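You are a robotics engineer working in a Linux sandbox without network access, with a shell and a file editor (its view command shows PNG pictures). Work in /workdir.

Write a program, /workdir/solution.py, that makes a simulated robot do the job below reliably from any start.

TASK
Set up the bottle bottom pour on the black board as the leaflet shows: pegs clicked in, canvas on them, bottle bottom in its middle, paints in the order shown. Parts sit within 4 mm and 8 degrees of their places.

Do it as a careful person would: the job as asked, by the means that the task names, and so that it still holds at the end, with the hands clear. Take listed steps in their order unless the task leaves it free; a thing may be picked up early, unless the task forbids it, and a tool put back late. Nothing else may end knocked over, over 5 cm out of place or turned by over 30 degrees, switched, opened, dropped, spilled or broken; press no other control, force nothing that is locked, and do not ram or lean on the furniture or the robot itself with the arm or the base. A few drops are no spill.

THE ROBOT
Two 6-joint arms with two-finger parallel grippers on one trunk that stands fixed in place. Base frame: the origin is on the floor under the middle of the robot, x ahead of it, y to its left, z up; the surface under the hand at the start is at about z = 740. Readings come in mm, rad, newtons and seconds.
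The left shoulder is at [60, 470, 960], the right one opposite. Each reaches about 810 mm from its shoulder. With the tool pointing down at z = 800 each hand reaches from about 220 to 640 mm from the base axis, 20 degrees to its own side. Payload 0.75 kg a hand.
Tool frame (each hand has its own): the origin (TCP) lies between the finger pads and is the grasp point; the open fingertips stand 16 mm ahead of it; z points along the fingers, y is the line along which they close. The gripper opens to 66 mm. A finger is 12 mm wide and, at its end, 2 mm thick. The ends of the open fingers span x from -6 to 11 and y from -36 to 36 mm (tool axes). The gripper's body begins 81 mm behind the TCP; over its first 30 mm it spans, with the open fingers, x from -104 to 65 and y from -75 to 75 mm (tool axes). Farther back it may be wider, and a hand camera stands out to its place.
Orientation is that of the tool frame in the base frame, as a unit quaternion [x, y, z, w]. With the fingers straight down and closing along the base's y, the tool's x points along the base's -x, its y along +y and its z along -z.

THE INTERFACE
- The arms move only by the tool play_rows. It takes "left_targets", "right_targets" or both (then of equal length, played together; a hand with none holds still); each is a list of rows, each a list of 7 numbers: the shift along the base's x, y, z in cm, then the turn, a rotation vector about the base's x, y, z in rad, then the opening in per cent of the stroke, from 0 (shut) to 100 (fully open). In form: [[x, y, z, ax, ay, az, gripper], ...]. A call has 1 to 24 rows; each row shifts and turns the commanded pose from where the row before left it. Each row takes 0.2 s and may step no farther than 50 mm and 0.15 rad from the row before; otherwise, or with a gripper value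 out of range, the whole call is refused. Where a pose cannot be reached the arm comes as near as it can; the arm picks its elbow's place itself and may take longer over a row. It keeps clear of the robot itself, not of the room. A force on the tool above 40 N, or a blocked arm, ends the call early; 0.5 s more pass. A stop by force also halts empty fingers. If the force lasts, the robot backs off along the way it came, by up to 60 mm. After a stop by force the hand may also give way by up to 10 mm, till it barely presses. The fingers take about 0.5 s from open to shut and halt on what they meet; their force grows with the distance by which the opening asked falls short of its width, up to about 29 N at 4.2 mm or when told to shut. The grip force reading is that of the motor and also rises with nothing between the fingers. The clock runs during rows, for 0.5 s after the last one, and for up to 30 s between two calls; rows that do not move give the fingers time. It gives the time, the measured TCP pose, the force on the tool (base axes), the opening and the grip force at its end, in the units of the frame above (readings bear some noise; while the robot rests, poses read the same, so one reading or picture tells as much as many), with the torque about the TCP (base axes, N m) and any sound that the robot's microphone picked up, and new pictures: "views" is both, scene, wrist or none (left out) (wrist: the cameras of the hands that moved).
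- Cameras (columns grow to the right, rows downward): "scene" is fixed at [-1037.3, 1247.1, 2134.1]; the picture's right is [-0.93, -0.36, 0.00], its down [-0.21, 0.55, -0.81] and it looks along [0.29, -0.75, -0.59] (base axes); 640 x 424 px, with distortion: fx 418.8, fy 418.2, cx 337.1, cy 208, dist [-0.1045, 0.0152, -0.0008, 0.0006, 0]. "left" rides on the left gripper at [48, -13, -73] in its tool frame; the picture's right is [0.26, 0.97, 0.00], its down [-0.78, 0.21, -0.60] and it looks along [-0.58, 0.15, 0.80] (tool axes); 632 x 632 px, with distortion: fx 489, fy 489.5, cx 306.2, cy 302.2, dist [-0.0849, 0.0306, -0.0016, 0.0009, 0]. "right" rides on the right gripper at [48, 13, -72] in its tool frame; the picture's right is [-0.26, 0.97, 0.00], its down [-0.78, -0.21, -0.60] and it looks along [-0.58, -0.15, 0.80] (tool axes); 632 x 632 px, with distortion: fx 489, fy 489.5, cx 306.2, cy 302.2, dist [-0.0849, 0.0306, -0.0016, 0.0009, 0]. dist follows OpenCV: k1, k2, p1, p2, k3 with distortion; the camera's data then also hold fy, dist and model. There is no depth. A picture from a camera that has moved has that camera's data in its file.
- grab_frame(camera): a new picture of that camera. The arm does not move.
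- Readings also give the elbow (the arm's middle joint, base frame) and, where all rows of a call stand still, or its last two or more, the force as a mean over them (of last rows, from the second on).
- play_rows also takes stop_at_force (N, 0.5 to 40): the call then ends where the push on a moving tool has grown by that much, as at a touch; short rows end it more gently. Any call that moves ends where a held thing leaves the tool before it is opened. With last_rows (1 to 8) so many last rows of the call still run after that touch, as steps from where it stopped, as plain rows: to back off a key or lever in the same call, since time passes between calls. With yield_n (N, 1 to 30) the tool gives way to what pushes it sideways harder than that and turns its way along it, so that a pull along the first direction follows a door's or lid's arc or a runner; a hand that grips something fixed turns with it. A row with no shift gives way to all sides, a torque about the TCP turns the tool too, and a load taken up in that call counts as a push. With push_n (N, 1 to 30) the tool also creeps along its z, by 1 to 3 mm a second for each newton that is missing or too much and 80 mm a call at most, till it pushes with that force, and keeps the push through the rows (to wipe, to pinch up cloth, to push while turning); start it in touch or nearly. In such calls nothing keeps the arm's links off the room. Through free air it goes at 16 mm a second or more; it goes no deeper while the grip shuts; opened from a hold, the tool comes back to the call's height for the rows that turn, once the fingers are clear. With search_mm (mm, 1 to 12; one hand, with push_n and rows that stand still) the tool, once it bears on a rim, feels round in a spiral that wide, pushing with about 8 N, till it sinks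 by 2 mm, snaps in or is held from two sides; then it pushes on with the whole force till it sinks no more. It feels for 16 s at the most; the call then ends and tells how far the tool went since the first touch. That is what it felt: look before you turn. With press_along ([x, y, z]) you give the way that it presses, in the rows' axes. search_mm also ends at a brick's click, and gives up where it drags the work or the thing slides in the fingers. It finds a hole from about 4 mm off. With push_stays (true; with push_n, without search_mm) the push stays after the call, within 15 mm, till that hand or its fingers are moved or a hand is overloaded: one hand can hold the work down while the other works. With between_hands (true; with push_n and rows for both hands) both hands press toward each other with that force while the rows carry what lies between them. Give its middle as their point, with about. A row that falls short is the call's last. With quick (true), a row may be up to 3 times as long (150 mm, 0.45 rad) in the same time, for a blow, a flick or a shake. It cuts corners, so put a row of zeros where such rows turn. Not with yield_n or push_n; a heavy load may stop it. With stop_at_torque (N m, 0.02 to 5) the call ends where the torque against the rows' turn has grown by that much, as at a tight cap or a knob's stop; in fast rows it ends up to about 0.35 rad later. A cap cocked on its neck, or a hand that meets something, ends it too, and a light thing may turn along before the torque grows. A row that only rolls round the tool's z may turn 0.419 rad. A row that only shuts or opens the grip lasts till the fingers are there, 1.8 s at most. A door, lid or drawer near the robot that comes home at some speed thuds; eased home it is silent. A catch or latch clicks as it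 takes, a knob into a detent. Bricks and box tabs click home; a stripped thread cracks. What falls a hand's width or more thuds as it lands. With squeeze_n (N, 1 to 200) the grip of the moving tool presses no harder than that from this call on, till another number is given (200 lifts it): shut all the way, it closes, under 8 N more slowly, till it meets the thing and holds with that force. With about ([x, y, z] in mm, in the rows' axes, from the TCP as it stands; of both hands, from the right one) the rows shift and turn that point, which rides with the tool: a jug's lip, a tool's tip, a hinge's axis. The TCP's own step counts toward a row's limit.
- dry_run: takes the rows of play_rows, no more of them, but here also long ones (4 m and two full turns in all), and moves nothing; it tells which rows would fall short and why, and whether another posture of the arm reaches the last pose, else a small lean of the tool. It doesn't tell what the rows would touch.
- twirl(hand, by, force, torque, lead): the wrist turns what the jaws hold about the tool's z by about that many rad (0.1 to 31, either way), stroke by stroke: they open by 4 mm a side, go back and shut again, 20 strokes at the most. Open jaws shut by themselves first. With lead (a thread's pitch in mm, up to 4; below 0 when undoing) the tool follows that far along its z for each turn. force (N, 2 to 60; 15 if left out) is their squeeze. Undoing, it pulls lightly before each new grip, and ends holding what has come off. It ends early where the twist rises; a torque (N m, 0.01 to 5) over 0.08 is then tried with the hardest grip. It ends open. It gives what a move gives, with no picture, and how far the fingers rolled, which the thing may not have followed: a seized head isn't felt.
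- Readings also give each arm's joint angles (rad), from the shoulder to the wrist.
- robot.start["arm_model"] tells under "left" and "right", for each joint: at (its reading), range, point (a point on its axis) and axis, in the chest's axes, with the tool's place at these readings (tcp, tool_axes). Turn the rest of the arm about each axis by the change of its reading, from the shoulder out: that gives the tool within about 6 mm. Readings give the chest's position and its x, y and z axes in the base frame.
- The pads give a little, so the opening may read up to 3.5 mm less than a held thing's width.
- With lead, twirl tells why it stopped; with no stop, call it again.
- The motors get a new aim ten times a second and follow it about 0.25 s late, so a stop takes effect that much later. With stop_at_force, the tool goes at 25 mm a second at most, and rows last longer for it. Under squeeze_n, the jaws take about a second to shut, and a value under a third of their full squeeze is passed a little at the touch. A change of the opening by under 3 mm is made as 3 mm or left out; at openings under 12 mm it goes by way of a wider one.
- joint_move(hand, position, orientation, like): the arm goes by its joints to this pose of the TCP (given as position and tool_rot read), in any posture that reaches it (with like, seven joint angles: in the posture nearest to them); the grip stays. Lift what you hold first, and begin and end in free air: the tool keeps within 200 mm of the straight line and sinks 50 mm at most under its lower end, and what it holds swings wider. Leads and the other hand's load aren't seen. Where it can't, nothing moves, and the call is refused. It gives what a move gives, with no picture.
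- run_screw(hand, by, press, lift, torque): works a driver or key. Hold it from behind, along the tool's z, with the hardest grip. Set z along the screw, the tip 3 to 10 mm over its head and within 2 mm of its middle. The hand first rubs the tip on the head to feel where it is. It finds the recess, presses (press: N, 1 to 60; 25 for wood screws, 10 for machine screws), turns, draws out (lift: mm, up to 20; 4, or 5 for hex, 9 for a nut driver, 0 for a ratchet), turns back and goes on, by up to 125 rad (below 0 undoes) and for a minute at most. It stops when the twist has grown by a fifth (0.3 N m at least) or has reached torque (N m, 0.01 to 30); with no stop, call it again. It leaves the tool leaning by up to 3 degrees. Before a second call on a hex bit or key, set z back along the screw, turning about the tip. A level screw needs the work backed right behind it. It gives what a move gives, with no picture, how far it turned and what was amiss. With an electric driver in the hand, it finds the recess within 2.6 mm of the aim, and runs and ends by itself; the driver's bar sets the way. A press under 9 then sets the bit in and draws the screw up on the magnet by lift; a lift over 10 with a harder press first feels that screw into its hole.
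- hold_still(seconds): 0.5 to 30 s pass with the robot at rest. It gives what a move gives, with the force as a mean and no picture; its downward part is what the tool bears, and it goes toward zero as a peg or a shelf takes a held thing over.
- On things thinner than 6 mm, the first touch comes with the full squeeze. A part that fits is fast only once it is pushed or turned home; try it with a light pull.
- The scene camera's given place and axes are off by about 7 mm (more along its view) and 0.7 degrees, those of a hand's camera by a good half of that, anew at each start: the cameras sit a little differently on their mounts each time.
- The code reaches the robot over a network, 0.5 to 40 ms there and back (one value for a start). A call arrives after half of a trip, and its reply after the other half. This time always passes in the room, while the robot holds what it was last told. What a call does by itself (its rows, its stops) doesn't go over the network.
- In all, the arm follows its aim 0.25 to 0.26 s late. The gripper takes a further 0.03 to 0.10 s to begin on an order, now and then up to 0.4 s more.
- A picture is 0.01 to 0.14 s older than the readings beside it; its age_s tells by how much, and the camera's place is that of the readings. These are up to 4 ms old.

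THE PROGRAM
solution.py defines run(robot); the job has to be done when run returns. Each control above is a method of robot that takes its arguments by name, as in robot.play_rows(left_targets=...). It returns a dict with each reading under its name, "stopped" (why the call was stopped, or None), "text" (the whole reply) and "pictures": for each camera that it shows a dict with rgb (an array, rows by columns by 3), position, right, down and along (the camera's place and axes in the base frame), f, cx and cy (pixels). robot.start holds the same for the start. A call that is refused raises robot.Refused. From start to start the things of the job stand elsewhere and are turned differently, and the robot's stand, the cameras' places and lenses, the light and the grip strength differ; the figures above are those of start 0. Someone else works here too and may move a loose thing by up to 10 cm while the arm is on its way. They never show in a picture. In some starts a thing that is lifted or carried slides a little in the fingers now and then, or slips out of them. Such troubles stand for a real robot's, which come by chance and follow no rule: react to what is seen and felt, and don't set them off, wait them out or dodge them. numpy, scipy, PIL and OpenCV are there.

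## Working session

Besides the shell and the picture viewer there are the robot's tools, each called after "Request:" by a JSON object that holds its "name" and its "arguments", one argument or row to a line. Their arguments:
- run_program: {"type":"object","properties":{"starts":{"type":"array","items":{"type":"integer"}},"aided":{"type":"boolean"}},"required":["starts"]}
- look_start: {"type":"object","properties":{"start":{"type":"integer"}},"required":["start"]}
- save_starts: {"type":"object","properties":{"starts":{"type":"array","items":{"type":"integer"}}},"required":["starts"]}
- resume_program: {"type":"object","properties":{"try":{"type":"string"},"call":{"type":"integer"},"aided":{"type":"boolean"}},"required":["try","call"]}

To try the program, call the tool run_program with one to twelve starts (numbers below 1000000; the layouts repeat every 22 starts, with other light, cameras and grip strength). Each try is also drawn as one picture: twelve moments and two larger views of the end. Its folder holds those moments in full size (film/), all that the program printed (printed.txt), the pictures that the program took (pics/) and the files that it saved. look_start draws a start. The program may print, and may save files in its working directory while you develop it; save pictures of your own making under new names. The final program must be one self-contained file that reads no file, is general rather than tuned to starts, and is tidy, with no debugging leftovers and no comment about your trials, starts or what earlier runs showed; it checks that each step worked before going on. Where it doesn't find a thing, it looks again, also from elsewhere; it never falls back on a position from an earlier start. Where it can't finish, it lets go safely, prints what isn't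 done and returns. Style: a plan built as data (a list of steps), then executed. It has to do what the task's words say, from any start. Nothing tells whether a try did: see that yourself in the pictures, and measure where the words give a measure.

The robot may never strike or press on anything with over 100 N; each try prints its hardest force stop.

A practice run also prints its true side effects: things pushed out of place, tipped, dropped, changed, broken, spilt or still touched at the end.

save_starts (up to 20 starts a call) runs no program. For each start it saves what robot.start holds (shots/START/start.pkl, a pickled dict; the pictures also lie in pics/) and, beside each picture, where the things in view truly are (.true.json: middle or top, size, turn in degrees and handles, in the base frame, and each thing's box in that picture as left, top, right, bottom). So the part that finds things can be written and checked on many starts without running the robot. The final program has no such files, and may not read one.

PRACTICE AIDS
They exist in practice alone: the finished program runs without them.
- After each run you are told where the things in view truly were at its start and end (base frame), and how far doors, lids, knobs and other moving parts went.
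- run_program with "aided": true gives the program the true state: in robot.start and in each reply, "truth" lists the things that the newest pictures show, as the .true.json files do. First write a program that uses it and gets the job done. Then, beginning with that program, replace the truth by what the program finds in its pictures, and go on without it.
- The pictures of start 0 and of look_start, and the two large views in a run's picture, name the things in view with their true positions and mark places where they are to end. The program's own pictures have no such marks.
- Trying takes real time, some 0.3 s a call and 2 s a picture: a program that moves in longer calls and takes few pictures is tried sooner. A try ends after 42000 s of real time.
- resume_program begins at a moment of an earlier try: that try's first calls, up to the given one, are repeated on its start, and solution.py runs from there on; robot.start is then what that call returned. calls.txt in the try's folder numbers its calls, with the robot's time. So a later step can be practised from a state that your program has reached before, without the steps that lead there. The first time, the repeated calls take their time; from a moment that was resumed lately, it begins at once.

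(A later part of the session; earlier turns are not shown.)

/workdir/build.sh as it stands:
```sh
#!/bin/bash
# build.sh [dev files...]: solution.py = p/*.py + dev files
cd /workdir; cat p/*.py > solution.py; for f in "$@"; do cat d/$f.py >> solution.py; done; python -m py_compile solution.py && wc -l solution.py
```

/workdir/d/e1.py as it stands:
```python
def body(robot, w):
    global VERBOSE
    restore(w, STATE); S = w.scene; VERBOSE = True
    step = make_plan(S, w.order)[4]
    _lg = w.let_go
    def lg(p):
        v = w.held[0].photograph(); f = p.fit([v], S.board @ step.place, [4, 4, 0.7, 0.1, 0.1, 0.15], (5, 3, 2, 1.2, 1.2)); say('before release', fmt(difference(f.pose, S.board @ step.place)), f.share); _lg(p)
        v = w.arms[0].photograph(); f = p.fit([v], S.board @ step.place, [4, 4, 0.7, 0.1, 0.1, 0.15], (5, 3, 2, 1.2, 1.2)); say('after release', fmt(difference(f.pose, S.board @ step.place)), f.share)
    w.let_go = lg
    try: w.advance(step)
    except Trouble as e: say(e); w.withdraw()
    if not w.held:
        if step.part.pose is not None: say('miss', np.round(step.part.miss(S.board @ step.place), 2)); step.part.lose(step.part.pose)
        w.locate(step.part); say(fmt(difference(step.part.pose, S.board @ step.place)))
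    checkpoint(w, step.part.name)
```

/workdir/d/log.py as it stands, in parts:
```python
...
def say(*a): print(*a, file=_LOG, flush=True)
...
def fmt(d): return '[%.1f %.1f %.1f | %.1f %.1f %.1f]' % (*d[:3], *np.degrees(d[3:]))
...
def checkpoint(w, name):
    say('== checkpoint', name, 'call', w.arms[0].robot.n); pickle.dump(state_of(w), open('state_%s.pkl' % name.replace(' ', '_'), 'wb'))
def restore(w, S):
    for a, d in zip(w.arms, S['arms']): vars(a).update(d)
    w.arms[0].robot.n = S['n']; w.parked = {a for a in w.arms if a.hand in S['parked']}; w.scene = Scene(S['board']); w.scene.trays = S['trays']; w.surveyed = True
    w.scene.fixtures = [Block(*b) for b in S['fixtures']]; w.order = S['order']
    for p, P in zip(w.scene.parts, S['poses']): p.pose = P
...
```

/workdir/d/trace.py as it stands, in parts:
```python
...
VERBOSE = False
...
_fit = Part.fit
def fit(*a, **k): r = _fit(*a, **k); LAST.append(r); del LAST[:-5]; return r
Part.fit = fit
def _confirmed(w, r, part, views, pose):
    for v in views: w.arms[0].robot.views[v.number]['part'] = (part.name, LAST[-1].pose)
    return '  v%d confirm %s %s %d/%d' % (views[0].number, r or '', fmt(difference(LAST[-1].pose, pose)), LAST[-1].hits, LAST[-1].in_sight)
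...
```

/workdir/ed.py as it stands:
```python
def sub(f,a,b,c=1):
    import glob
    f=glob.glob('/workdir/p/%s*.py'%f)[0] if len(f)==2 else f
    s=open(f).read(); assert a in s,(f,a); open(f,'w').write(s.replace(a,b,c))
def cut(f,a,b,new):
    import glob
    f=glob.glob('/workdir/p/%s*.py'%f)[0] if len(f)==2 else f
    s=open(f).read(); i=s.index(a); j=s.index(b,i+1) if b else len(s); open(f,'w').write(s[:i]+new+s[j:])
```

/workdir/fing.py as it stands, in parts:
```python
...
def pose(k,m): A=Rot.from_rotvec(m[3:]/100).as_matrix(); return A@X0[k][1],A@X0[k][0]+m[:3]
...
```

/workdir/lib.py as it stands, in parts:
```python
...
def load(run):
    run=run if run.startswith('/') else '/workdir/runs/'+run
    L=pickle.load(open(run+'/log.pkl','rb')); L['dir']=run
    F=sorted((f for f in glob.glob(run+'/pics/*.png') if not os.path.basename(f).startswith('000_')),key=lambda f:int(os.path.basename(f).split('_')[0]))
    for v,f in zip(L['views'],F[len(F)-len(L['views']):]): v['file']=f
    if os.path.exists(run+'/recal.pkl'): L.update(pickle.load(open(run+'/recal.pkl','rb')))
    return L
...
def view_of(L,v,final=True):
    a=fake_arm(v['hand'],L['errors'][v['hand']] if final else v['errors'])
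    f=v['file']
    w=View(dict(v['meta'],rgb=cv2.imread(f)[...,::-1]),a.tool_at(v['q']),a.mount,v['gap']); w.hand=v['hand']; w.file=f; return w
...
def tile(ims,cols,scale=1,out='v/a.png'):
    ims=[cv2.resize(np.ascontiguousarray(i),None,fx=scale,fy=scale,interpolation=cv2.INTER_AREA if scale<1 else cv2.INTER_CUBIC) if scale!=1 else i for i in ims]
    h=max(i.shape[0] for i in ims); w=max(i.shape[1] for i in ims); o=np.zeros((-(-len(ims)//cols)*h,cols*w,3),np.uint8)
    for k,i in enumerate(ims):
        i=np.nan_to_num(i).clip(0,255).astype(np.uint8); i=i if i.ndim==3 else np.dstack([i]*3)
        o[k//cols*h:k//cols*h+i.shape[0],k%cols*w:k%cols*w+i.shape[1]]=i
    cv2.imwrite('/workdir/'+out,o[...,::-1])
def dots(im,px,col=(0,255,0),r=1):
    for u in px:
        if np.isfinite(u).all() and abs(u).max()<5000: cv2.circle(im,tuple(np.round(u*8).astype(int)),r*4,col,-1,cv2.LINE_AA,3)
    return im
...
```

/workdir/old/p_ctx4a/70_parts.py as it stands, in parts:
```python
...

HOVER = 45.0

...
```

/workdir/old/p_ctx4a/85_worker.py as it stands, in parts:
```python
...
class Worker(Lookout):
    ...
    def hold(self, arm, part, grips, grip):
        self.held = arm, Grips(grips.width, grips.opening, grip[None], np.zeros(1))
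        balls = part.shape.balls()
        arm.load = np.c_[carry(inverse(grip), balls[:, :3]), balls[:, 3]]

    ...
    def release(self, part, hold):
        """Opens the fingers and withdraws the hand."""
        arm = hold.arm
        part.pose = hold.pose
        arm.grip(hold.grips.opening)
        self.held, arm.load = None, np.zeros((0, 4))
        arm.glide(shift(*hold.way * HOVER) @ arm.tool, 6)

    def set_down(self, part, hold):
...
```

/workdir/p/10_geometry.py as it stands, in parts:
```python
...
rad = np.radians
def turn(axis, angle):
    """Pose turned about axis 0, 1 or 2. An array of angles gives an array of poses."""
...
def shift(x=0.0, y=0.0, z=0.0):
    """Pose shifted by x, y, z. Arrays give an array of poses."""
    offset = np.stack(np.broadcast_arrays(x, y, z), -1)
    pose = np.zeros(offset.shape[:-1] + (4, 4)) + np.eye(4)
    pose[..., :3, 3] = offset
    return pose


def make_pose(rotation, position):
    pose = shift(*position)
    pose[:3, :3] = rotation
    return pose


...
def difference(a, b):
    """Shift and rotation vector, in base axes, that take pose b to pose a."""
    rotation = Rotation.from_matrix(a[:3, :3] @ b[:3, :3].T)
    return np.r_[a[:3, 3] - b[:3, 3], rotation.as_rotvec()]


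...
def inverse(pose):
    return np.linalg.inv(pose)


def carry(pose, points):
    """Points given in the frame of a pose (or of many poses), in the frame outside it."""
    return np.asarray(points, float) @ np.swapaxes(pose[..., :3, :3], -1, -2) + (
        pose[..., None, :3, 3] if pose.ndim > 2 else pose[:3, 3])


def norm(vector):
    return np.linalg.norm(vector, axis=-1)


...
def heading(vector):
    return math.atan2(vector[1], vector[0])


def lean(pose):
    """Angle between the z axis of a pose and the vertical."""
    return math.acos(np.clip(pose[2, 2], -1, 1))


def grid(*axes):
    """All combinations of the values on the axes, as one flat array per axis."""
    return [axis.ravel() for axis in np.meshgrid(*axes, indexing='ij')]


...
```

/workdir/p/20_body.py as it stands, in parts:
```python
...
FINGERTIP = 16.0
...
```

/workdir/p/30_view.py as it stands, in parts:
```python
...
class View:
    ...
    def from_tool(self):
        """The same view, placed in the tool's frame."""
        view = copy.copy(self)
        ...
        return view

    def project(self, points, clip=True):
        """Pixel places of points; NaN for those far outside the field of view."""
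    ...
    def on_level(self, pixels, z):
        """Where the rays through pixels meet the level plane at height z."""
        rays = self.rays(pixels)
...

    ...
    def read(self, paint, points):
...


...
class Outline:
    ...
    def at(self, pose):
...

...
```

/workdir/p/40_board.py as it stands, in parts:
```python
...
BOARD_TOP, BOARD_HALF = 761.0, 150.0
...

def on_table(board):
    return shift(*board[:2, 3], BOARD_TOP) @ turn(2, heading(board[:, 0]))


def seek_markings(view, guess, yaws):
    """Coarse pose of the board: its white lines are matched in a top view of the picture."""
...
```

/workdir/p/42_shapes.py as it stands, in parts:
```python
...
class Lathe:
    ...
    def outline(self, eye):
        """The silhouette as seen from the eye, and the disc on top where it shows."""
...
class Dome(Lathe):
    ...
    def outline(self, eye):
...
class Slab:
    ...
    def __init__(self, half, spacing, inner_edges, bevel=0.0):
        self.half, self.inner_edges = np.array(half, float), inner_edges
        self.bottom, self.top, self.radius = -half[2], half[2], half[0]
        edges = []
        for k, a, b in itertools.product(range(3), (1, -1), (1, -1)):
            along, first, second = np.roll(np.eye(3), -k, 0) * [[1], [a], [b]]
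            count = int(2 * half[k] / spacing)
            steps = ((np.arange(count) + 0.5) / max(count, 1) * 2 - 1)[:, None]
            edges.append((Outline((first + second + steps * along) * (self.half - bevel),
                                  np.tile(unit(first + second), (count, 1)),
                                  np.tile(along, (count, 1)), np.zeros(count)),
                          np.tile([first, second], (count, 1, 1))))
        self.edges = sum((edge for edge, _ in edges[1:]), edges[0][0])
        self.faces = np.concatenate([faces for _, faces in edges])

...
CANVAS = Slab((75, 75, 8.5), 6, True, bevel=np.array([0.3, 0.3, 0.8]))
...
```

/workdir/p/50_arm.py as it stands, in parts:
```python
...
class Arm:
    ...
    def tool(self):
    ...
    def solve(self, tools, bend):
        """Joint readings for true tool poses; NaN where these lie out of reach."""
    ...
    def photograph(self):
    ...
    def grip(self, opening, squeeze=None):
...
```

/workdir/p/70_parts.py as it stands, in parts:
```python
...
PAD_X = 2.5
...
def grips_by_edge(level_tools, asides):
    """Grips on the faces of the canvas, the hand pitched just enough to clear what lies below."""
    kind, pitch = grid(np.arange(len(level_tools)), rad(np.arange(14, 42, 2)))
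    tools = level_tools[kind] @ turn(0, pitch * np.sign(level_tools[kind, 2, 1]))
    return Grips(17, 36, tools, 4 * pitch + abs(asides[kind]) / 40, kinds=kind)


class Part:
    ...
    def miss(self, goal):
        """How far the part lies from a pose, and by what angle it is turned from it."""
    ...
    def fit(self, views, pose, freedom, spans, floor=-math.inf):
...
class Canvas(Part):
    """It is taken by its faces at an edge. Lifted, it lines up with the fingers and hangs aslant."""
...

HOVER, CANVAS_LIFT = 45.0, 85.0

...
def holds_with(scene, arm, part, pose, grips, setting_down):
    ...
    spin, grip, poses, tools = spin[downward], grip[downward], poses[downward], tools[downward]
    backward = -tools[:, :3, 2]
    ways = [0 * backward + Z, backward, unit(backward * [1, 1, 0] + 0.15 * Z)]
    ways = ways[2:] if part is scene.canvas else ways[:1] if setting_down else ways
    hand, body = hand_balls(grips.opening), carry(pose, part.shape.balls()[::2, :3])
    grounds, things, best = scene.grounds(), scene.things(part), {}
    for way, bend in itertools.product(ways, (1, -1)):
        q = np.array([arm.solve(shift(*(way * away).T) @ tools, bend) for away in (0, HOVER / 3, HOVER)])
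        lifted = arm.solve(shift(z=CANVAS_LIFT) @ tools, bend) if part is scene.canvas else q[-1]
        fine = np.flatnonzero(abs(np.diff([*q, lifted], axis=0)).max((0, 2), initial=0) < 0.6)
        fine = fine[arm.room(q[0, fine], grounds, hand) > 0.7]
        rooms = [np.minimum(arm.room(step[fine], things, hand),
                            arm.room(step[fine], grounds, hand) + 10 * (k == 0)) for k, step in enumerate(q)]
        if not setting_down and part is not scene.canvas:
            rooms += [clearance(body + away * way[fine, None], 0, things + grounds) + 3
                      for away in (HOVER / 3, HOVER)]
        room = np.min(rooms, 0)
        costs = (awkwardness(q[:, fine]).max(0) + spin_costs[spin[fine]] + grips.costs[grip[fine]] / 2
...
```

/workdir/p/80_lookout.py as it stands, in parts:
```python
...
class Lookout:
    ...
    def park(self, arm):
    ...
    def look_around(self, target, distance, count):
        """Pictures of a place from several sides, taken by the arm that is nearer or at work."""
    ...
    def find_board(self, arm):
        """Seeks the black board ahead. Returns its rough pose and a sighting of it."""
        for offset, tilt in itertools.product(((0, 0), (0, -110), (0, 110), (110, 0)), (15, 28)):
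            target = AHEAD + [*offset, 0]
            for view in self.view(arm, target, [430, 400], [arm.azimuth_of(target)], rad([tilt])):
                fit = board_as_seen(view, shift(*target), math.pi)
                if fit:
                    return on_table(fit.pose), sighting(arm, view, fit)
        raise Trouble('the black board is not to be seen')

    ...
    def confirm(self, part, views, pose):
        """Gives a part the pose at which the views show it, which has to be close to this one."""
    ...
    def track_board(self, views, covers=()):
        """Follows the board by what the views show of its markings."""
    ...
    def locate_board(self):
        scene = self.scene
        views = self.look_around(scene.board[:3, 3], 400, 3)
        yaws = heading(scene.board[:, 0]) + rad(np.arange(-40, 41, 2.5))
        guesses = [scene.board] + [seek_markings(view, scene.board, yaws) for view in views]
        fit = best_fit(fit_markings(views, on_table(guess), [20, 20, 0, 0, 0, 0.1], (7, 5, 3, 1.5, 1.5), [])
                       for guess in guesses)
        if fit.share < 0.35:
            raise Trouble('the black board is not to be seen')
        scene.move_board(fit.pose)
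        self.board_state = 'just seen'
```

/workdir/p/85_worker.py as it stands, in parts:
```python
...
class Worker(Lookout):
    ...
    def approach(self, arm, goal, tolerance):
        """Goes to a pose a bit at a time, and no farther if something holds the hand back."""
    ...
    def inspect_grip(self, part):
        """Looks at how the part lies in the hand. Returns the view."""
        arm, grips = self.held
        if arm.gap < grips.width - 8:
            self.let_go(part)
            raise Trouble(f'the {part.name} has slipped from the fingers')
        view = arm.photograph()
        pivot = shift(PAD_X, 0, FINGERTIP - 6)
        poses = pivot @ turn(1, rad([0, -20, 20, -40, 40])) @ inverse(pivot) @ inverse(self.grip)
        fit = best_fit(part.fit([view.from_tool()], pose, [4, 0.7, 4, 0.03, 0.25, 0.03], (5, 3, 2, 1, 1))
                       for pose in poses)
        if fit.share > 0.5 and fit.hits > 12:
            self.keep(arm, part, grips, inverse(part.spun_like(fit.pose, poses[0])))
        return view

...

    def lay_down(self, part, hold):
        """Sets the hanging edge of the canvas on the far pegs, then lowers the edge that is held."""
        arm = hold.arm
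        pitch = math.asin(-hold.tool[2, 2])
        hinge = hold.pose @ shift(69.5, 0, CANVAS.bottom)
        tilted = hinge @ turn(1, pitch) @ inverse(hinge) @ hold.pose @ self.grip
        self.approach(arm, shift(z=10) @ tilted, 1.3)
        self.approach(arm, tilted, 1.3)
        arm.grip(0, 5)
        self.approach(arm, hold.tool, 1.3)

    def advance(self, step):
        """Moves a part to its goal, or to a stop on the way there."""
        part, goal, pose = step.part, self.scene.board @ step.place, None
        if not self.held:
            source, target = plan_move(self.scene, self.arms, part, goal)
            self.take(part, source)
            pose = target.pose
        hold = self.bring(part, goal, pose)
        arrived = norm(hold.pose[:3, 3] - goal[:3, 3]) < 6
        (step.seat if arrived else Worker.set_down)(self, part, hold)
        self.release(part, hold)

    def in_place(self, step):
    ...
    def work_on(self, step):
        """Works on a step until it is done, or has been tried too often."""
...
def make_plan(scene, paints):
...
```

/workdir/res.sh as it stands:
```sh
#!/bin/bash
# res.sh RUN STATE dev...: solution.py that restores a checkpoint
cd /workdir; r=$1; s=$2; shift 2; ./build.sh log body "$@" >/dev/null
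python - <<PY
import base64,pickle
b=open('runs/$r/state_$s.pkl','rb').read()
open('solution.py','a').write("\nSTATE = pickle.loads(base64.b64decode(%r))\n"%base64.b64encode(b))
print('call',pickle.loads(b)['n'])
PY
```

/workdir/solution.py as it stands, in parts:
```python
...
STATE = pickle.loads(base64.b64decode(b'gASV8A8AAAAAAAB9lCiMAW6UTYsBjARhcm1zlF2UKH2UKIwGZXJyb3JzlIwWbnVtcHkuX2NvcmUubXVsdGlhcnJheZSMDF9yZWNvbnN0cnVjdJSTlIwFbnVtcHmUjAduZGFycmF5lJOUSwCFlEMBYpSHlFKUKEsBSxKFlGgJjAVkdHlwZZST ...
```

```bash
cd /workdir && tail -n +11 runs/027_start0/dev.txt | cut -c1-100
```

```text
  #410 approach err [0.1 0.3 -0.3 | 0.0 -0.4 -0.3]
  v2 confirm  [1.0 -1.6 -1.1 | -0.1 -1.2 2.4] 45/51
  #412 shut gap 24.1
    #413 glide err [-0.7 0.7 -0.6 | 0.2 -0.1 -0.1] F[11. -1. -9.] gap 16.2
  v3 in hand [2.2 -1.9 1.5 | 1.3 -2.8 -0.1] 37/40 gap 16.2
  v4 in hand [3.7 -0.9 -5.5 | 0.0 4.6 -0.4] 36/42 gap 16.2
  v4 board [-0.0 -0.3 0.0 | 0.0 0.0 -0.0] 12/12
    #419 glide err [-1.2 0.9 -3.5 | 0.3 0.4 -0.3] F[-9.  9.  2.] gap 16.2
    #420 glide err [0.8 0.8 -0.3 | 0.1 0.2 0.2] F[ 1.  1. -7.] gap 16.2
    #421 glide err [4.4 3.9 0.5 | -0.0 -0.2 0.2] F[-9. 15.  6.] gap 16.2
    #422 glide err [6.1 6.8 1.8 | 0.2 0.0 0.7] F[-9. 18.  7.] gap 16.2
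  #422 approach err [6.3 14.9 -0.9 | -0.1 0.4 -0.1]
something is in the way of the left hand
    #423 glide err [-0.9 -2.1 -0.7 | -0.1 -0.1 -0.1] F[ 8. -8. -6.] gap 16.2
== checkpoint canvas call 423
```

```bash
cd /workdir && head -11 runs/027_start0/dev.txt | cut -c1-100; python - <<'E'
from lib import *
for r in ('026','027'):
    L=load(r+'_start0')
    for k in (3,4):
        v=L['views'][k]; w=view_of(L,v,False); print(r,k,v['q'],w.tool[:3,3],np.degrees(lean(w.tool)),(w.tool@v['held'][1])[:3,3], v['held'][1][:3,3])
E
python show.py 027_start0 0.8 3 2 3 4
```

```text
 plan canvas left g17 tilt 66 cost 2.2 -> left g17 tilt 64 cost 2.4 GOAL
  v0 confirm  [0.8 -0.6 0.4 | -0.2 -0.1 -0.2] 51/51
    #404 glide err [-0.7 1.9 -2.6 | 0.4 -0.1 0.1] F[2. 2. 2.] gap 36.1
    #405 glide err [-0.2 0.1 1.5 | 0.3 -0.1 -0.3] F[ 5.  1. -7.] gap 36.1
    #406 glide err [0.5 1.2 -0.9 | -0.0 -0.0 0.1] F[2. 1. 3.] gap 36.1
  #406 approach err [0.5 1.2 -0.9 | -0.0 -0.0 0.1]
  v1 confirm  [-0.2 0.9 0.5 | 0.0 0.1 -0.5] 47/52
    #408 glide err [-0.9 -0.3 -1.3 | -0.0 0.1 0.2] F[-0.  1.  4.] gap 36.1
    #409 glide err [-1.2 0.8 -0.8 | -0.0 -0.1 -0.3] F[-11.  -0.   6.] gap 36.1
    #410 glide err [0.1 0.3 -0.3 | 0.0 -0.4 -0.3] F[-11.   0.   6.] gap 36.1
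  #410 approach err [0.1 0.3 -0.3 | 0.0 -0.4 -0.3]
026 3 [ 0.06  0.75  1.48 -1.19  1.41  0.68] [534.21 315.18 871.28] 113.94578519518197 [494.44 252.32 844.19] [37.52 -1.73 69.68]
026 4 [-0.62  0.67  1.61  1.57 -0.83 -2.56] [423.79  22.1  875.99] 115.83176082365095 [379.66 -36.28 848.67] [41.81 -1.51 65.96]
027 3 [ 0.06  0.76  1.48 -1.19  1.42  0.66] [533.98 316.45 871.15] 113.80424226461798 [493.31 254.5  845.32] [38.22 -1.93 68.52]
027 4 [-0.67  0.64  1.47 -1.07  0.81  0.11] [425.35  19.09 875.62] 131.48202697581294 [380.07 -27.1  836.14] [41.95 -2.85 63.05]
```

View /workdir/v/a.png

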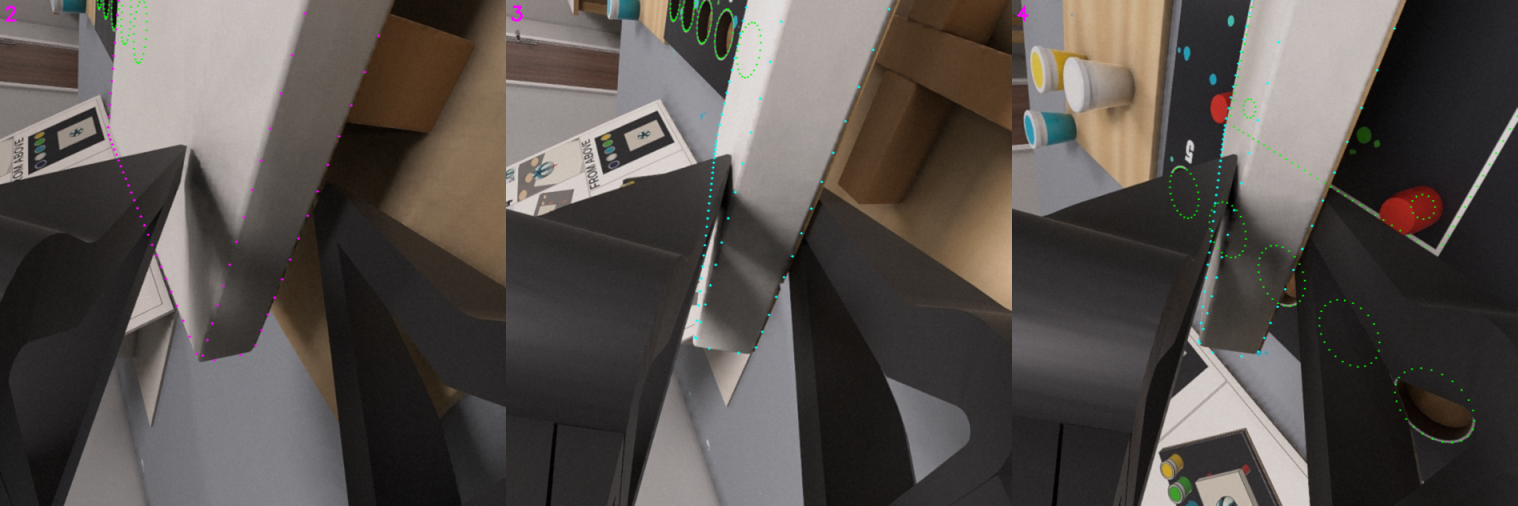

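```bash
cd /workdir && python - <<'E'
from ed import *
sub('70','HOVER, CANVAS_LIFT = 45.0, 85.0','HOVER = 45.0')
sub('70','''        lifted = arm.solve(shift(z=CANVAS_LIFT) @ tools, bend) if part is scene.canvas else q[-1]
''','''        sag = 2 * CANVAS.radius * backward[:, 2]
        lifted = arm.solve(shift(z=sag + 22) @ tools, bend) if part is scene.canvas else q[-1]
''')
sub('70','4 * pitch + abs','12 * (pitch - pitch[0]) + abs')
E
./res.sh 023_start0 peg_4 trace e1
```

```text
call 395
```

Request:
{"name": "resume_program", "arguments": {
  "try": "023_start0",
  "call": 395
}}

```text
start 0: the program ran to its end; ended at 528 s after 33 calls; force stops 0; side effects: bp canvas is still touched; picture: runs/028_start0/film.png
truly, at the start (base frame, mm): black pouring board middle [436.0, -47.0, 750.0], turned -91.0 degrees; small blank canvas middle [495.0, 250.0, 787.0], turned -91.0 degrees; small bottle bottom middle [338.0, -253.0, 762.0], turned -73.0 degrees; navy paint pot middle [395.0, -517.0, 760.0], turned 4.0 degrees; white paint pot middle [486.0, -294.0, 775.0], turned -133.0 degrees; turquoise paint pot middle [583.0, -441.0, 775.0], turned 34.0 degrees; green paint pot middle [348.0, -350.0, 775.0], turned -91.0 degrees; yellow paint pot middle [499.0, -393.0, 775.0], turned 24.0 degrees; red peg middle [384.0, 318.0, 758.0], turned -78.0 degrees; red peg middle [522.0, 125.0, 749.0], turned -108.0 degrees; paint pot board middle [448.0, -350.0, 744.0], turned -90.0 degrees; canvas board middle [445.0, 252.0, 759.0], turned -91.0 degrees; pouring leaflet middle [786.0, -30.0, 873.0], turned -93.0 degrees
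truly, at the end (base frame, mm): black pouring board middle [436.0, -47.0, 750.0], turned -91.0 degrees; small blank canvas middle [382.0, -39.0, 850.0], turned -93.0 degrees; small bottle bottom middle [338.0, -253.0, 762.0], turned -73.0 degrees; navy paint pot middle [395.0, -517.0, 760.0], turned 4.0 degrees; white paint pot middle [486.0, -294.0, 775.0], turned -133.0 degrees; turquoise paint pot middle [583.0, -441.0, 775.0], turned 34.0 degrees; green paint pot middle [348.0, -350.0, 775.0], turned -91.0 degrees; yellow paint pot middle [499.0, -393.0, 775.0], turned 24.0 degrees; red peg middle [447.0, 14.0, 768.0], turned 83.0 degrees; canvas board middle [445.0, 252.0, 759.0], turned -91.0 degrees; paint pot board middle [448.0, -350.0, 744.0], turned -90.0 degrees; pouring leaflet middle [786.0, -30.0, 873.0], turned -93.0 degrees
```

```bash
cd /workdir && tail -n +11 runs/028_start0/dev.txt | cut -c1-100
```

```text
    #411 glide err [-0.4 0.1 -1.7 | 0.2 -0.2 -0.1] F[12.  1. -9.] gap 36.1
    #412 glide err [-0.9 -0.8 -0.2 | 0.1 -0.3 -0.0] F[ 12.   1. -10.] gap 36.1
  #412 approach err [-0.9 -0.8 -0.2 | 0.1 -0.3 -0.0]
  v2 confirm  [-1.0 0.7 0.2 | -0.0 0.8 -2.1] 48/52
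  #414 shut gap 23.0
    #415 glide err [-1.0 -0.5 -1.9 | 0.1 -0.4 -0.2] F[13.  0. -9.] gap 16.2
  v3 in hand [1.6 -1.7 0.7 | 1.5 0.5 -0.1] 39/44 gap 16.2
#419 REFUSED joint_move it found no way there; nothing moved
#422 REFUSED joint_move it found no way there; nothing moved
  v4 in hand [15.7 0.2 -5.1 | -0.6 0.6 0.7] 32/38 gap 16.2
  v4 board [-0.3 -0.0 0.0 | 0.0 0.0 0.0] 8/8
the canvas has slid in the fingers
    #428 glide err [0.3 -0.1 0.1 | -0.0 -0.0 0.0] F[-8.  7.  4.] gap 16.2
== checkpoint canvas call 428
```

```bash
cd /workdir && python - <<'E'
from ed import *
sub('42','count = int(2 * half[k] / spacing)','count = max(int(2 * half[k] / spacing), 8 * inner_edges)')
E
cat > t6.py <<'E'
from lib import *
C=Canvas('c'); ims=[]
for r in ('025','026','027','028'):
    L=load(r+'_start0'); P0=L['views'][3]['held'][1]
    for k in (3,4):
        w=view_of(L,L['views'][k],False).from_tool()
        pivot = shift(PAD_X, 0, FINGERTIP - 6)
        fs=[C.fit([w],p,[4, 0.7, 4, 0.03, 0.25, 0.03], (5, 3, 2, 1, 1)) for p in pivot @ turn(1, rad([0, -20, 20])) @ inverse(pivot) @ P0]
        print(r,k,[(f.pose[:3,3].round(1).tolist(),round(float(np.degrees(difference(f.pose,P0)[4])),1),f.hits,f.in_sight) for f in fs],fs[0].spread[[0,2,4]])
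        if k==4:
            im=np.ascontiguousarray(w.rgb); P=fs[0].pose; dots(im,w.project(C.shape.outline(carry(inverse(P),w.eye)).at(P).points),(0,255,255),2); ims.append(im[:480,150:480])
tile(ims,4,1.1)
E
python t6.py
```

```text
025 3 [([38.0, -1.9, 70.9], 0.1, 45, 49), ([24.3, -1.1, 82.0], -9.3, 33, 47), ([52.4, -1.6, 67.6], 0.1, 37, 46)] [0.87 0.72 0.01]
025 4 [([41.0, -1.4, 68.0], 1.9, 42, 48), ([26.4, -1.2, 73.2], 1.8, 35, 51), ([53.1, -1.4, 65.2], 3.3, 28, 41)] [0.84 0.69 0.01]
026 3 [([38.9, -2.0, 68.6], -0.0, 42, 47), ([22.8, -1.1, 81.0], -11.8, 32, 47), ([52.3, -2.0, 64.7], 0.2, 38, 45)] [0.87 0.7  0.01]
026 4 [([41.9, -1.6, 65.8], 1.4, 44, 48), ([23.0, -1.2, 70.7], 0.6, 34, 51), ([51.6, -1.7, 64.0], 0.7, 35, 43)] [0.82 0.65 0.01]
027 3 [([39.8, -2.3, 67.3], 0.2, 46, 47), ([23.2, -1.2, 80.0], -9.4, 31, 47), ([58.4, -1.8, 57.2], 5.4, 29, 42)] [0.87 0.7  0.01]
027 4 [([41.8, -2.2, 64.8], 3.6, 42, 49), ([19.7, -2.5, 77.4], -9.1, 29, 48), ([52.3, -3.0, 61.7], 5.6, 25, 45)] [0.93 0.74 0.01]
028 3 [([38.0, -1.8, 67.4], 0.1, 43, 49), ([17.5, -1.5, 69.9], 2.2, 35, 53), ([56.5, -1.4, 61.9], 0.7, 33, 45)] [0.91 0.73 0.01]
028 4 [([41.3, -1.4, 64.3], 1.5, 46, 48), ([28.5, -1.2, 69.4], -1.1, 33, 49), ([53.8, -1.5, 62.5], 0.3, 32, 43)] [0.81 0.66 0.01]
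```

View /workdir/v/a.png

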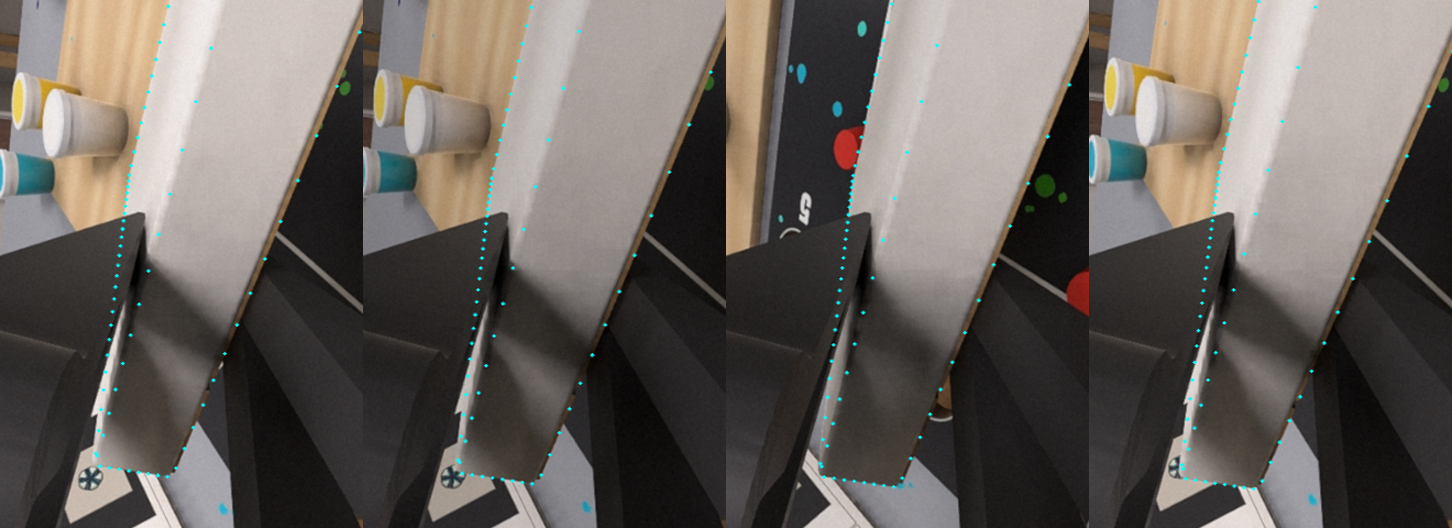

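```bash
cd /workdir && ./res.sh 023_start0 peg_4 trace e1
```

```text
call 395
```

Request:
{"name": "resume_program", "arguments": {
  "try": "023_start0",
  "call": 395
}}

```text
start 0: the program ran to its end; ended at 576 s after 71 calls; force stops 0; side effects: none; picture: runs/029_start0/film.png
truly, at the start (base frame, mm): black pouring board middle [436.0, -47.0, 750.0], turned -91.0 degrees; small blank canvas middle [495.0, 250.0, 787.0], turned -91.0 degrees; small bottle bottom middle [338.0, -253.0, 762.0], turned -73.0 degrees; navy paint pot middle [395.0, -517.0, 760.0], turned 4.0 degrees; white paint pot middle [486.0, -294.0, 775.0], turned -133.0 degrees; turquoise paint pot middle [583.0, -441.0, 775.0], turned 34.0 degrees; green paint pot middle [348.0, -350.0, 775.0], turned -91.0 degrees; yellow paint pot middle [499.0, -393.0, 775.0], turned 24.0 degrees; red peg middle [384.0, 318.0, 758.0], turned -78.0 degrees; red peg middle [522.0, 125.0, 749.0], turned -108.0 degrees; paint pot board middle [448.0, -350.0, 744.0], turned -90.0 degrees; canvas board middle [445.0, 252.0, 759.0], turned -91.0 degrees; pouring leaflet middle [786.0, -30.0, 873.0], turned -93.0 degrees
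truly, at the end (base frame, mm): black pouring board middle [436.0, -47.0, 750.0], turned -91.0 degrees; small blank canvas middle [388.0, -53.0, 794.0], turned -91.0 degrees; small bottle bottom middle [338.0, -253.0, 762.0], turned -73.0 degrees; navy paint pot middle [395.0, -517.0, 760.0], turned 4.0 degrees; white paint pot middle [486.0, -294.0, 775.0], turned -133.0 degrees; turquoise paint pot middle [583.0, -441.0, 775.0], turned 34.0 degrees; green paint pot middle [348.0, -350.0, 775.0], turned -91.0 degrees; yellow paint pot middle [499.0, -393.0, 775.0], turned 24.0 degrees; red peg middle [321.0, -108.0, 768.0], turned -104.0 degrees; paint pot board middle [448.0, -350.0, 744.0], turned -90.0 degrees; canvas board middle [445.0, 252.0, 759.0], turned -91.0 degrees
```

```bash
cd /workdir && tail -n +13 runs/029_start0/dev.txt | cut -c1-100
```

```text
    #413 glide err [-0.3 -0.8 -1.0 | 0.0 0.1 0.1] F[-11.  -2.   6.] gap 36.1
    #414 glide err [0.7 -0.4 0.6 | 0.0 -0.0 0.0] F[-1. -2. -7.] gap 36.1
  #414 approach err [0.7 -0.4 0.6 | 0.0 -0.0 0.0]
  v2 confirm  [-0.5 0.7 -0.1 | 0.0 0.4 -0.5] 55/57
  #416 shut gap 22.4
    #417 glide err [-0.8 0.3 -1.2 | 0.2 -0.2 -0.1] F[15. -0. -8.] gap 16.2
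  v3 in hand [1.9 -1.7 2.7 | 1.5 -1.6 -0.2] 43/48 gap 16.2
#421 REFUSED joint_move it found no way there; nothing moved
#424 REFUSED joint_move it found no way there; nothing moved
  v4 in hand [3.9 0.2 -3.6 | -0.4 1.6 0.3] 42/48 gap 16.2
  v4 board [-0.3 -0.1 0.0 | 0.0 0.0 0.0] 11/11
    #430 glide err [0.0 0.7 -2.6 | 0.4 -0.1 0.1] F[-10.   8.   4.] gap 16.2
    #431 glide err [-1.0 0.8 -3.2 | 0.4 0.1 -0.2] F[-8.  8.  4.] gap 16.2
    #432 glide err [-0.1 0.9 -1.1 | 0.3 0.0 -0.1] F[-9.  8.  3.] gap 16.2
    #433 glide err [-1.1 0.2 -1.5 | 0.2 0.1 -0.3] F[-10.   8.   4.] gap 16.2
    #434 glide err [-0.3 -0.4 -1.3 | 0.2 0.2 0.0] F[ 4. -2. -9.] gap 16.2
    #435 glide err [0.2 -0.2 -1.3 | 0.3 0.1 0.1] F[10. -7. -9.] gap 16.2
    #436 glide err [0.3 0.0 -1.2 | 0.0 0.3 0.4] F[ 12. -10.  -8.] gap 16.2
  #436 approach err [0.3 0.0 -1.2 | 0.0 0.3 0.4]
    #437 glide err [0.2 -0.2 1.2 | -0.0 0.0 0.1] F[-9.  5.  6.] gap 16.2
  #437 approach err [0.2 -0.2 1.2 | -0.0 0.0 0.1]
  #438 shut gap 16.8
    #439 glide err [0.7 0.1 1.6 | 0.1 -0.0 -0.1] F[-0. -2.  5.] gap 17.1
    #440 glide err [1.2 -0.6 1.2 | -0.0 -0.2 0.1] F[ 1. -2.  4.] gap 18.2
    #441 glide err [-1.0 1.3 -0.5 | -0.1 0.7 0.3] F[-1. -0.  4.] gap 19.6
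    #442 glide err [0.8 -0.2 2.5 | -0.1 -0.0 0.1] F[-8.  5.  7.] gap 20.2
    #443 glide err [0.7 -0.3 0.9 | -0.1 0.2 0.4] F[-1. -0.  4.] gap 21.8
    #444 glide err [0.7 -0.8 0.9 | -0.0 0.1 0.3] F[-1. -2.  5.] gap 23.0
    #445 glide err [0.6 -1.8 4.2 | -0.3 0.1 0.3] F[ 0. -2.  7.] gap 23.5
    #446 glide err [0.6 -1.8 4.1 | -0.4 0.1 0.3] F[-2. -0.  8.] gap 23.5
    #447 glide err [0.3 -1.3 3.9 | -0.7 0.6 0.3] F[-5.  3.  9.] gap 23.5
    #448 glide err [0.8 -1.4 3.9 | -0.6 0.3 0.1] F[-2.  2. 11.] gap 23.5
    #449 glide err [1.0 -1.5 3.9 | -0.7 0.2 0.1] F[-2.  3. 11.] gap 23.5
    #450 glide err [1.1 -1.6 3.9 | -0.7 0.2 0.1] F[-4.  2. 12.] gap 23.5
  #450 approach err [1.1 -1.6 3.9 | -0.7 0.2 0.1]
before release [4.0 -6.6 0.0 | -0.2 0.0 -0.7] 0.8518518518518519
after release [4.5 -7.0 -0.1 | -0.3 0.3 -0.7] 0.9137931034482759
    #455 glide err [-0.1 0.1 -1.3 | 0.0 0.2 -0.2] F[  9.  -7. -10.] gap 36.4
  v7 confirm FAIL [5.7 -9.0 -0.4 | -0.6 0.4 -0.9] 58/58
the canvas is not where it was thought to be
  v9 located [388.  -53.5 794. ] lean 0
[3.7 -6.3 0.5 | 0.1 0.1 89.8]
== checkpoint canvas call 466
```

```bash
cd /workdir && python - <<'E'
from ed import *
cut('85','    def lay_down(','    def advance(','''    def lay_down(self, part, hold):
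        """Sets the hanging edge of the canvas on the far pegs, lowers the edge that is held with a
        light grip, and slides the canvas until it is seen to lie in its place.
        """
        arm = hold.arm
        pitch = math.asin(-hold.tool[2, 2])
        hinge = hold.pose @ shift(69.5, 0, CANVAS.bottom)
        tilted = hinge @ turn(1, pitch) @ inverse(hinge) @ hold.pose @ self.grip
        self.approach(arm, shift(z=10) @ tilted, 2.0)
        self.approach(arm, tilted, 2.0)
        arm.grip(0, 5)
        level = shift(z=3.5) @ hold.tool
        self.approach(arm, level, 2.0)
        for _ in range(5):
            fit = part.fit([arm.photograph()], hold.pose, [8, 8, 0.5, 0.02, 0.02, 0.1], (12, 8, 5, 3, 2, 1.2, 1.2))
            error = difference(fit.pose, hold.pose)
            if fit.share < 0.6 or norm(error[:2]) < 1.2 and abs(error[5]) < rad(3):
                break
            level = on_level(hold.pose, 0) @ inverse(on_level(fit.pose, 0)) @ make_pose(
                level[:3, :3], [*arm.tool[:2, 3], level[2, 3]])
            self.approach(arm, level, 2.0)

''')
sub('40','''def on_table(board):
    return shift(*board[:2, 3], BOARD_TOP) @ turn(2, heading(board[:, 0]))


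''','')
sub('10','def grid(*axes):','''def on_level(pose, z):
    """The pose, set upright at a height."""
    return shift(*pose[:2, 3], z) @ turn(2, heading(pose[:, 0]))


def grid(*axes):''')
sub('80','on_table(fit.pose)','on_level(fit.pose, BOARD_TOP)'); sub('80','on_table(guess)','on_level(guess, BOARD_TOP)')
sub('85','''        view = arm.photograph()
        self.confirm(part, [view], hold.pose)
        self.track_board([view])
''','''        part.pose = hold.pose
        views = self.look_around(hold.pose[:3, 3], 200 + part.shape.radius, 2)
        self.confirm(part, views, hold.pose)
        self.track_board(views)
''')
s=open('d/e1.py').read(); i=s.index('    _lg ='); j=s.index('    try: w.advance'); open('d/e1.py','w').write(s[:i]+s[j:])
sub('d/trace.py',"def fit(*a, **k): r = _fit(*a, **k);","def fit(*a, **k):\n    r = _fit(*a, **k)\n    if a[4][0] == 12: say('  v%d lying %s %d/%d' % (a[1][0].number, fmt(difference(r.pose, a[2])), r.hits, r.in_sight))\n   ")
E
./res.sh 023_start0 peg_4 trace e1
```

```text
call 395
```

Request:
{"name": "resume_program", "arguments": {
  "try": "023_start0",
  "call": 395
}}

```text
start 0: the program ran to its end; ended at 525 s after 31 calls; force stops 0; side effects: bp canvas is still touched; picture: runs/030_start0/film.png
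truly, at the start (base frame, mm): black pouring board middle [436.0, -47.0, 750.0], turned -91.0 degrees; small blank canvas middle [495.0, 250.0, 787.0], turned -91.0 degrees; small bottle bottom middle [338.0, -253.0, 762.0], turned -73.0 degrees; navy paint pot middle [395.0, -517.0, 760.0], turned 4.0 degrees; white paint pot middle [486.0, -294.0, 775.0], turned -133.0 degrees; turquoise paint pot middle [583.0, -441.0, 775.0], turned 34.0 degrees; green paint pot middle [348.0, -350.0, 775.0], turned -91.0 degrees; yellow paint pot middle [499.0, -393.0, 775.0], turned 24.0 degrees; red peg middle [384.0, 318.0, 758.0], turned -78.0 degrees; red peg middle [522.0, 125.0, 749.0], turned -108.0 degrees; paint pot board middle [448.0, -350.0, 744.0], turned -90.0 degrees; canvas board middle [445.0, 252.0, 759.0], turned -91.0 degrees; pouring leaflet middle [786.0, -30.0, 873.0], turned -93.0 degrees
truly, at the end (base frame, mm): black pouring board middle [436.0, -47.0, 750.0], turned -91.0 degrees; small blank canvas middle [381.0, -40.0, 845.0], turned -94.0 degrees; small bottle bottom middle [338.0, -253.0, 762.0], turned -73.0 degrees; navy paint pot middle [395.0, -517.0, 760.0], turned 4.0 degrees; white paint pot middle [486.0, -294.0, 775.0], turned -133.0 degrees; turquoise paint pot middle [583.0, -441.0, 775.0], turned 34.0 degrees; green paint pot middle [348.0, -350.0, 775.0], turned -91.0 degrees; yellow paint pot middle [499.0, -393.0, 775.0], turned 24.0 degrees; red peg middle [447.0, 14.0, 768.0], turned 83.0 degrees; canvas board middle [445.0, 252.0, 759.0], turned -91.0 degrees; paint pot board middle [448.0, -350.0, 744.0], turned -90.0 degrees; pouring leaflet middle [786.0, -30.0, 873.0], turned -93.0 degrees
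```

```bash
cd /workdir && grep -A40 "shut gap 1[67]" runs/030_start0/dev.txt | cut -c1-100
```

```text
(no output)
```

```bash
cd /workdir && tail -4 runs/030_start0/dev.txt; cat > d/e1.py <<'E'
def body(robot, w):
    global VERBOSE
    restore(w, STATE); S = w.scene
    for step in make_plan(S, w.order):
        if w.in_place(step): continue
        w.work_on(step)
        say('miss', np.round(step.part.miss(S.board @ step.place), 2)); checkpoint(w, step.part.name)
    for a in w.arms: w.park(a)
E
./res.sh 023_start0 peg_4 trace e1
```

```text
  v4 board [0.0 0.0 0.0 | 0.0 0.0 0.0] 0/0
the canvas has slid in the fingers
    #426 glide err [0.0 -0.0 -0.2 | -0.0 0.0 -0.0] F[-6.  3.  3.] gap 16.2
== checkpoint canvas call 426
call 395
```

Request:
{"name": "resume_program", "arguments": {
  "try": "023_start0",
  "call": 395
}}

```text
start 0: the program ran to its end; ended at 983 s after 408 calls; force stops 0; side effects: none; picture: runs/031_start0/film.png
truly, at the start (base frame, mm): black pouring board middle [436.0, -47.0, 750.0], turned -91.0 degrees; small blank canvas middle [495.0, 250.0, 787.0], turned -91.0 degrees; small bottle bottom middle [338.0, -253.0, 762.0], turned -73.0 degrees; navy paint pot middle [395.0, -517.0, 760.0], turned 4.0 degrees; white paint pot middle [486.0, -294.0, 775.0], turned -133.0 degrees; turquoise paint pot middle [583.0, -441.0, 775.0], turned 34.0 degrees; green paint pot middle [348.0, -350.0, 775.0], turned -91.0 degrees; yellow paint pot middle [499.0, -393.0, 775.0], turned 24.0 degrees; red peg middle [384.0, 318.0, 758.0], turned -78.0 degrees; red peg middle [522.0, 125.0, 749.0], turned -108.0 degrees; paint pot board middle [448.0, -350.0, 744.0], turned -90.0 degrees; canvas board middle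 [445.0, 252.0, 759.0], turned -91.0 degrees; pouring leaflet middle [786.0, -30.0, 873.0], turned -93.0 degrees
truly, at the end (base frame, mm): black pouring board middle [436.0, -47.0, 750.0], turned -91.0 degrees; small blank canvas middle [384.0, -48.0, 794.0], turned -90.0 degrees; small bottle bottom middle [383.0, -46.0, 815.0], turned 124.0 degrees; navy paint pot middle [536.0, 68.0, 775.0], turned -97.0 degrees; turquoise paint pot middle [536.0, -49.0, 775.0], turned -11.0 degrees; green paint pot middle [533.0, -107.0, 775.0], turned 134.0 degrees; yellow paint pot middle [534.0, -164.0, 775.0], turned 64.0 degrees; paint pot board middle [448.0, -350.0, 744.0], turned -90.0 degrees; canvas board middle [445.0, 252.0, 759.0], turned -91.0 degrees
```

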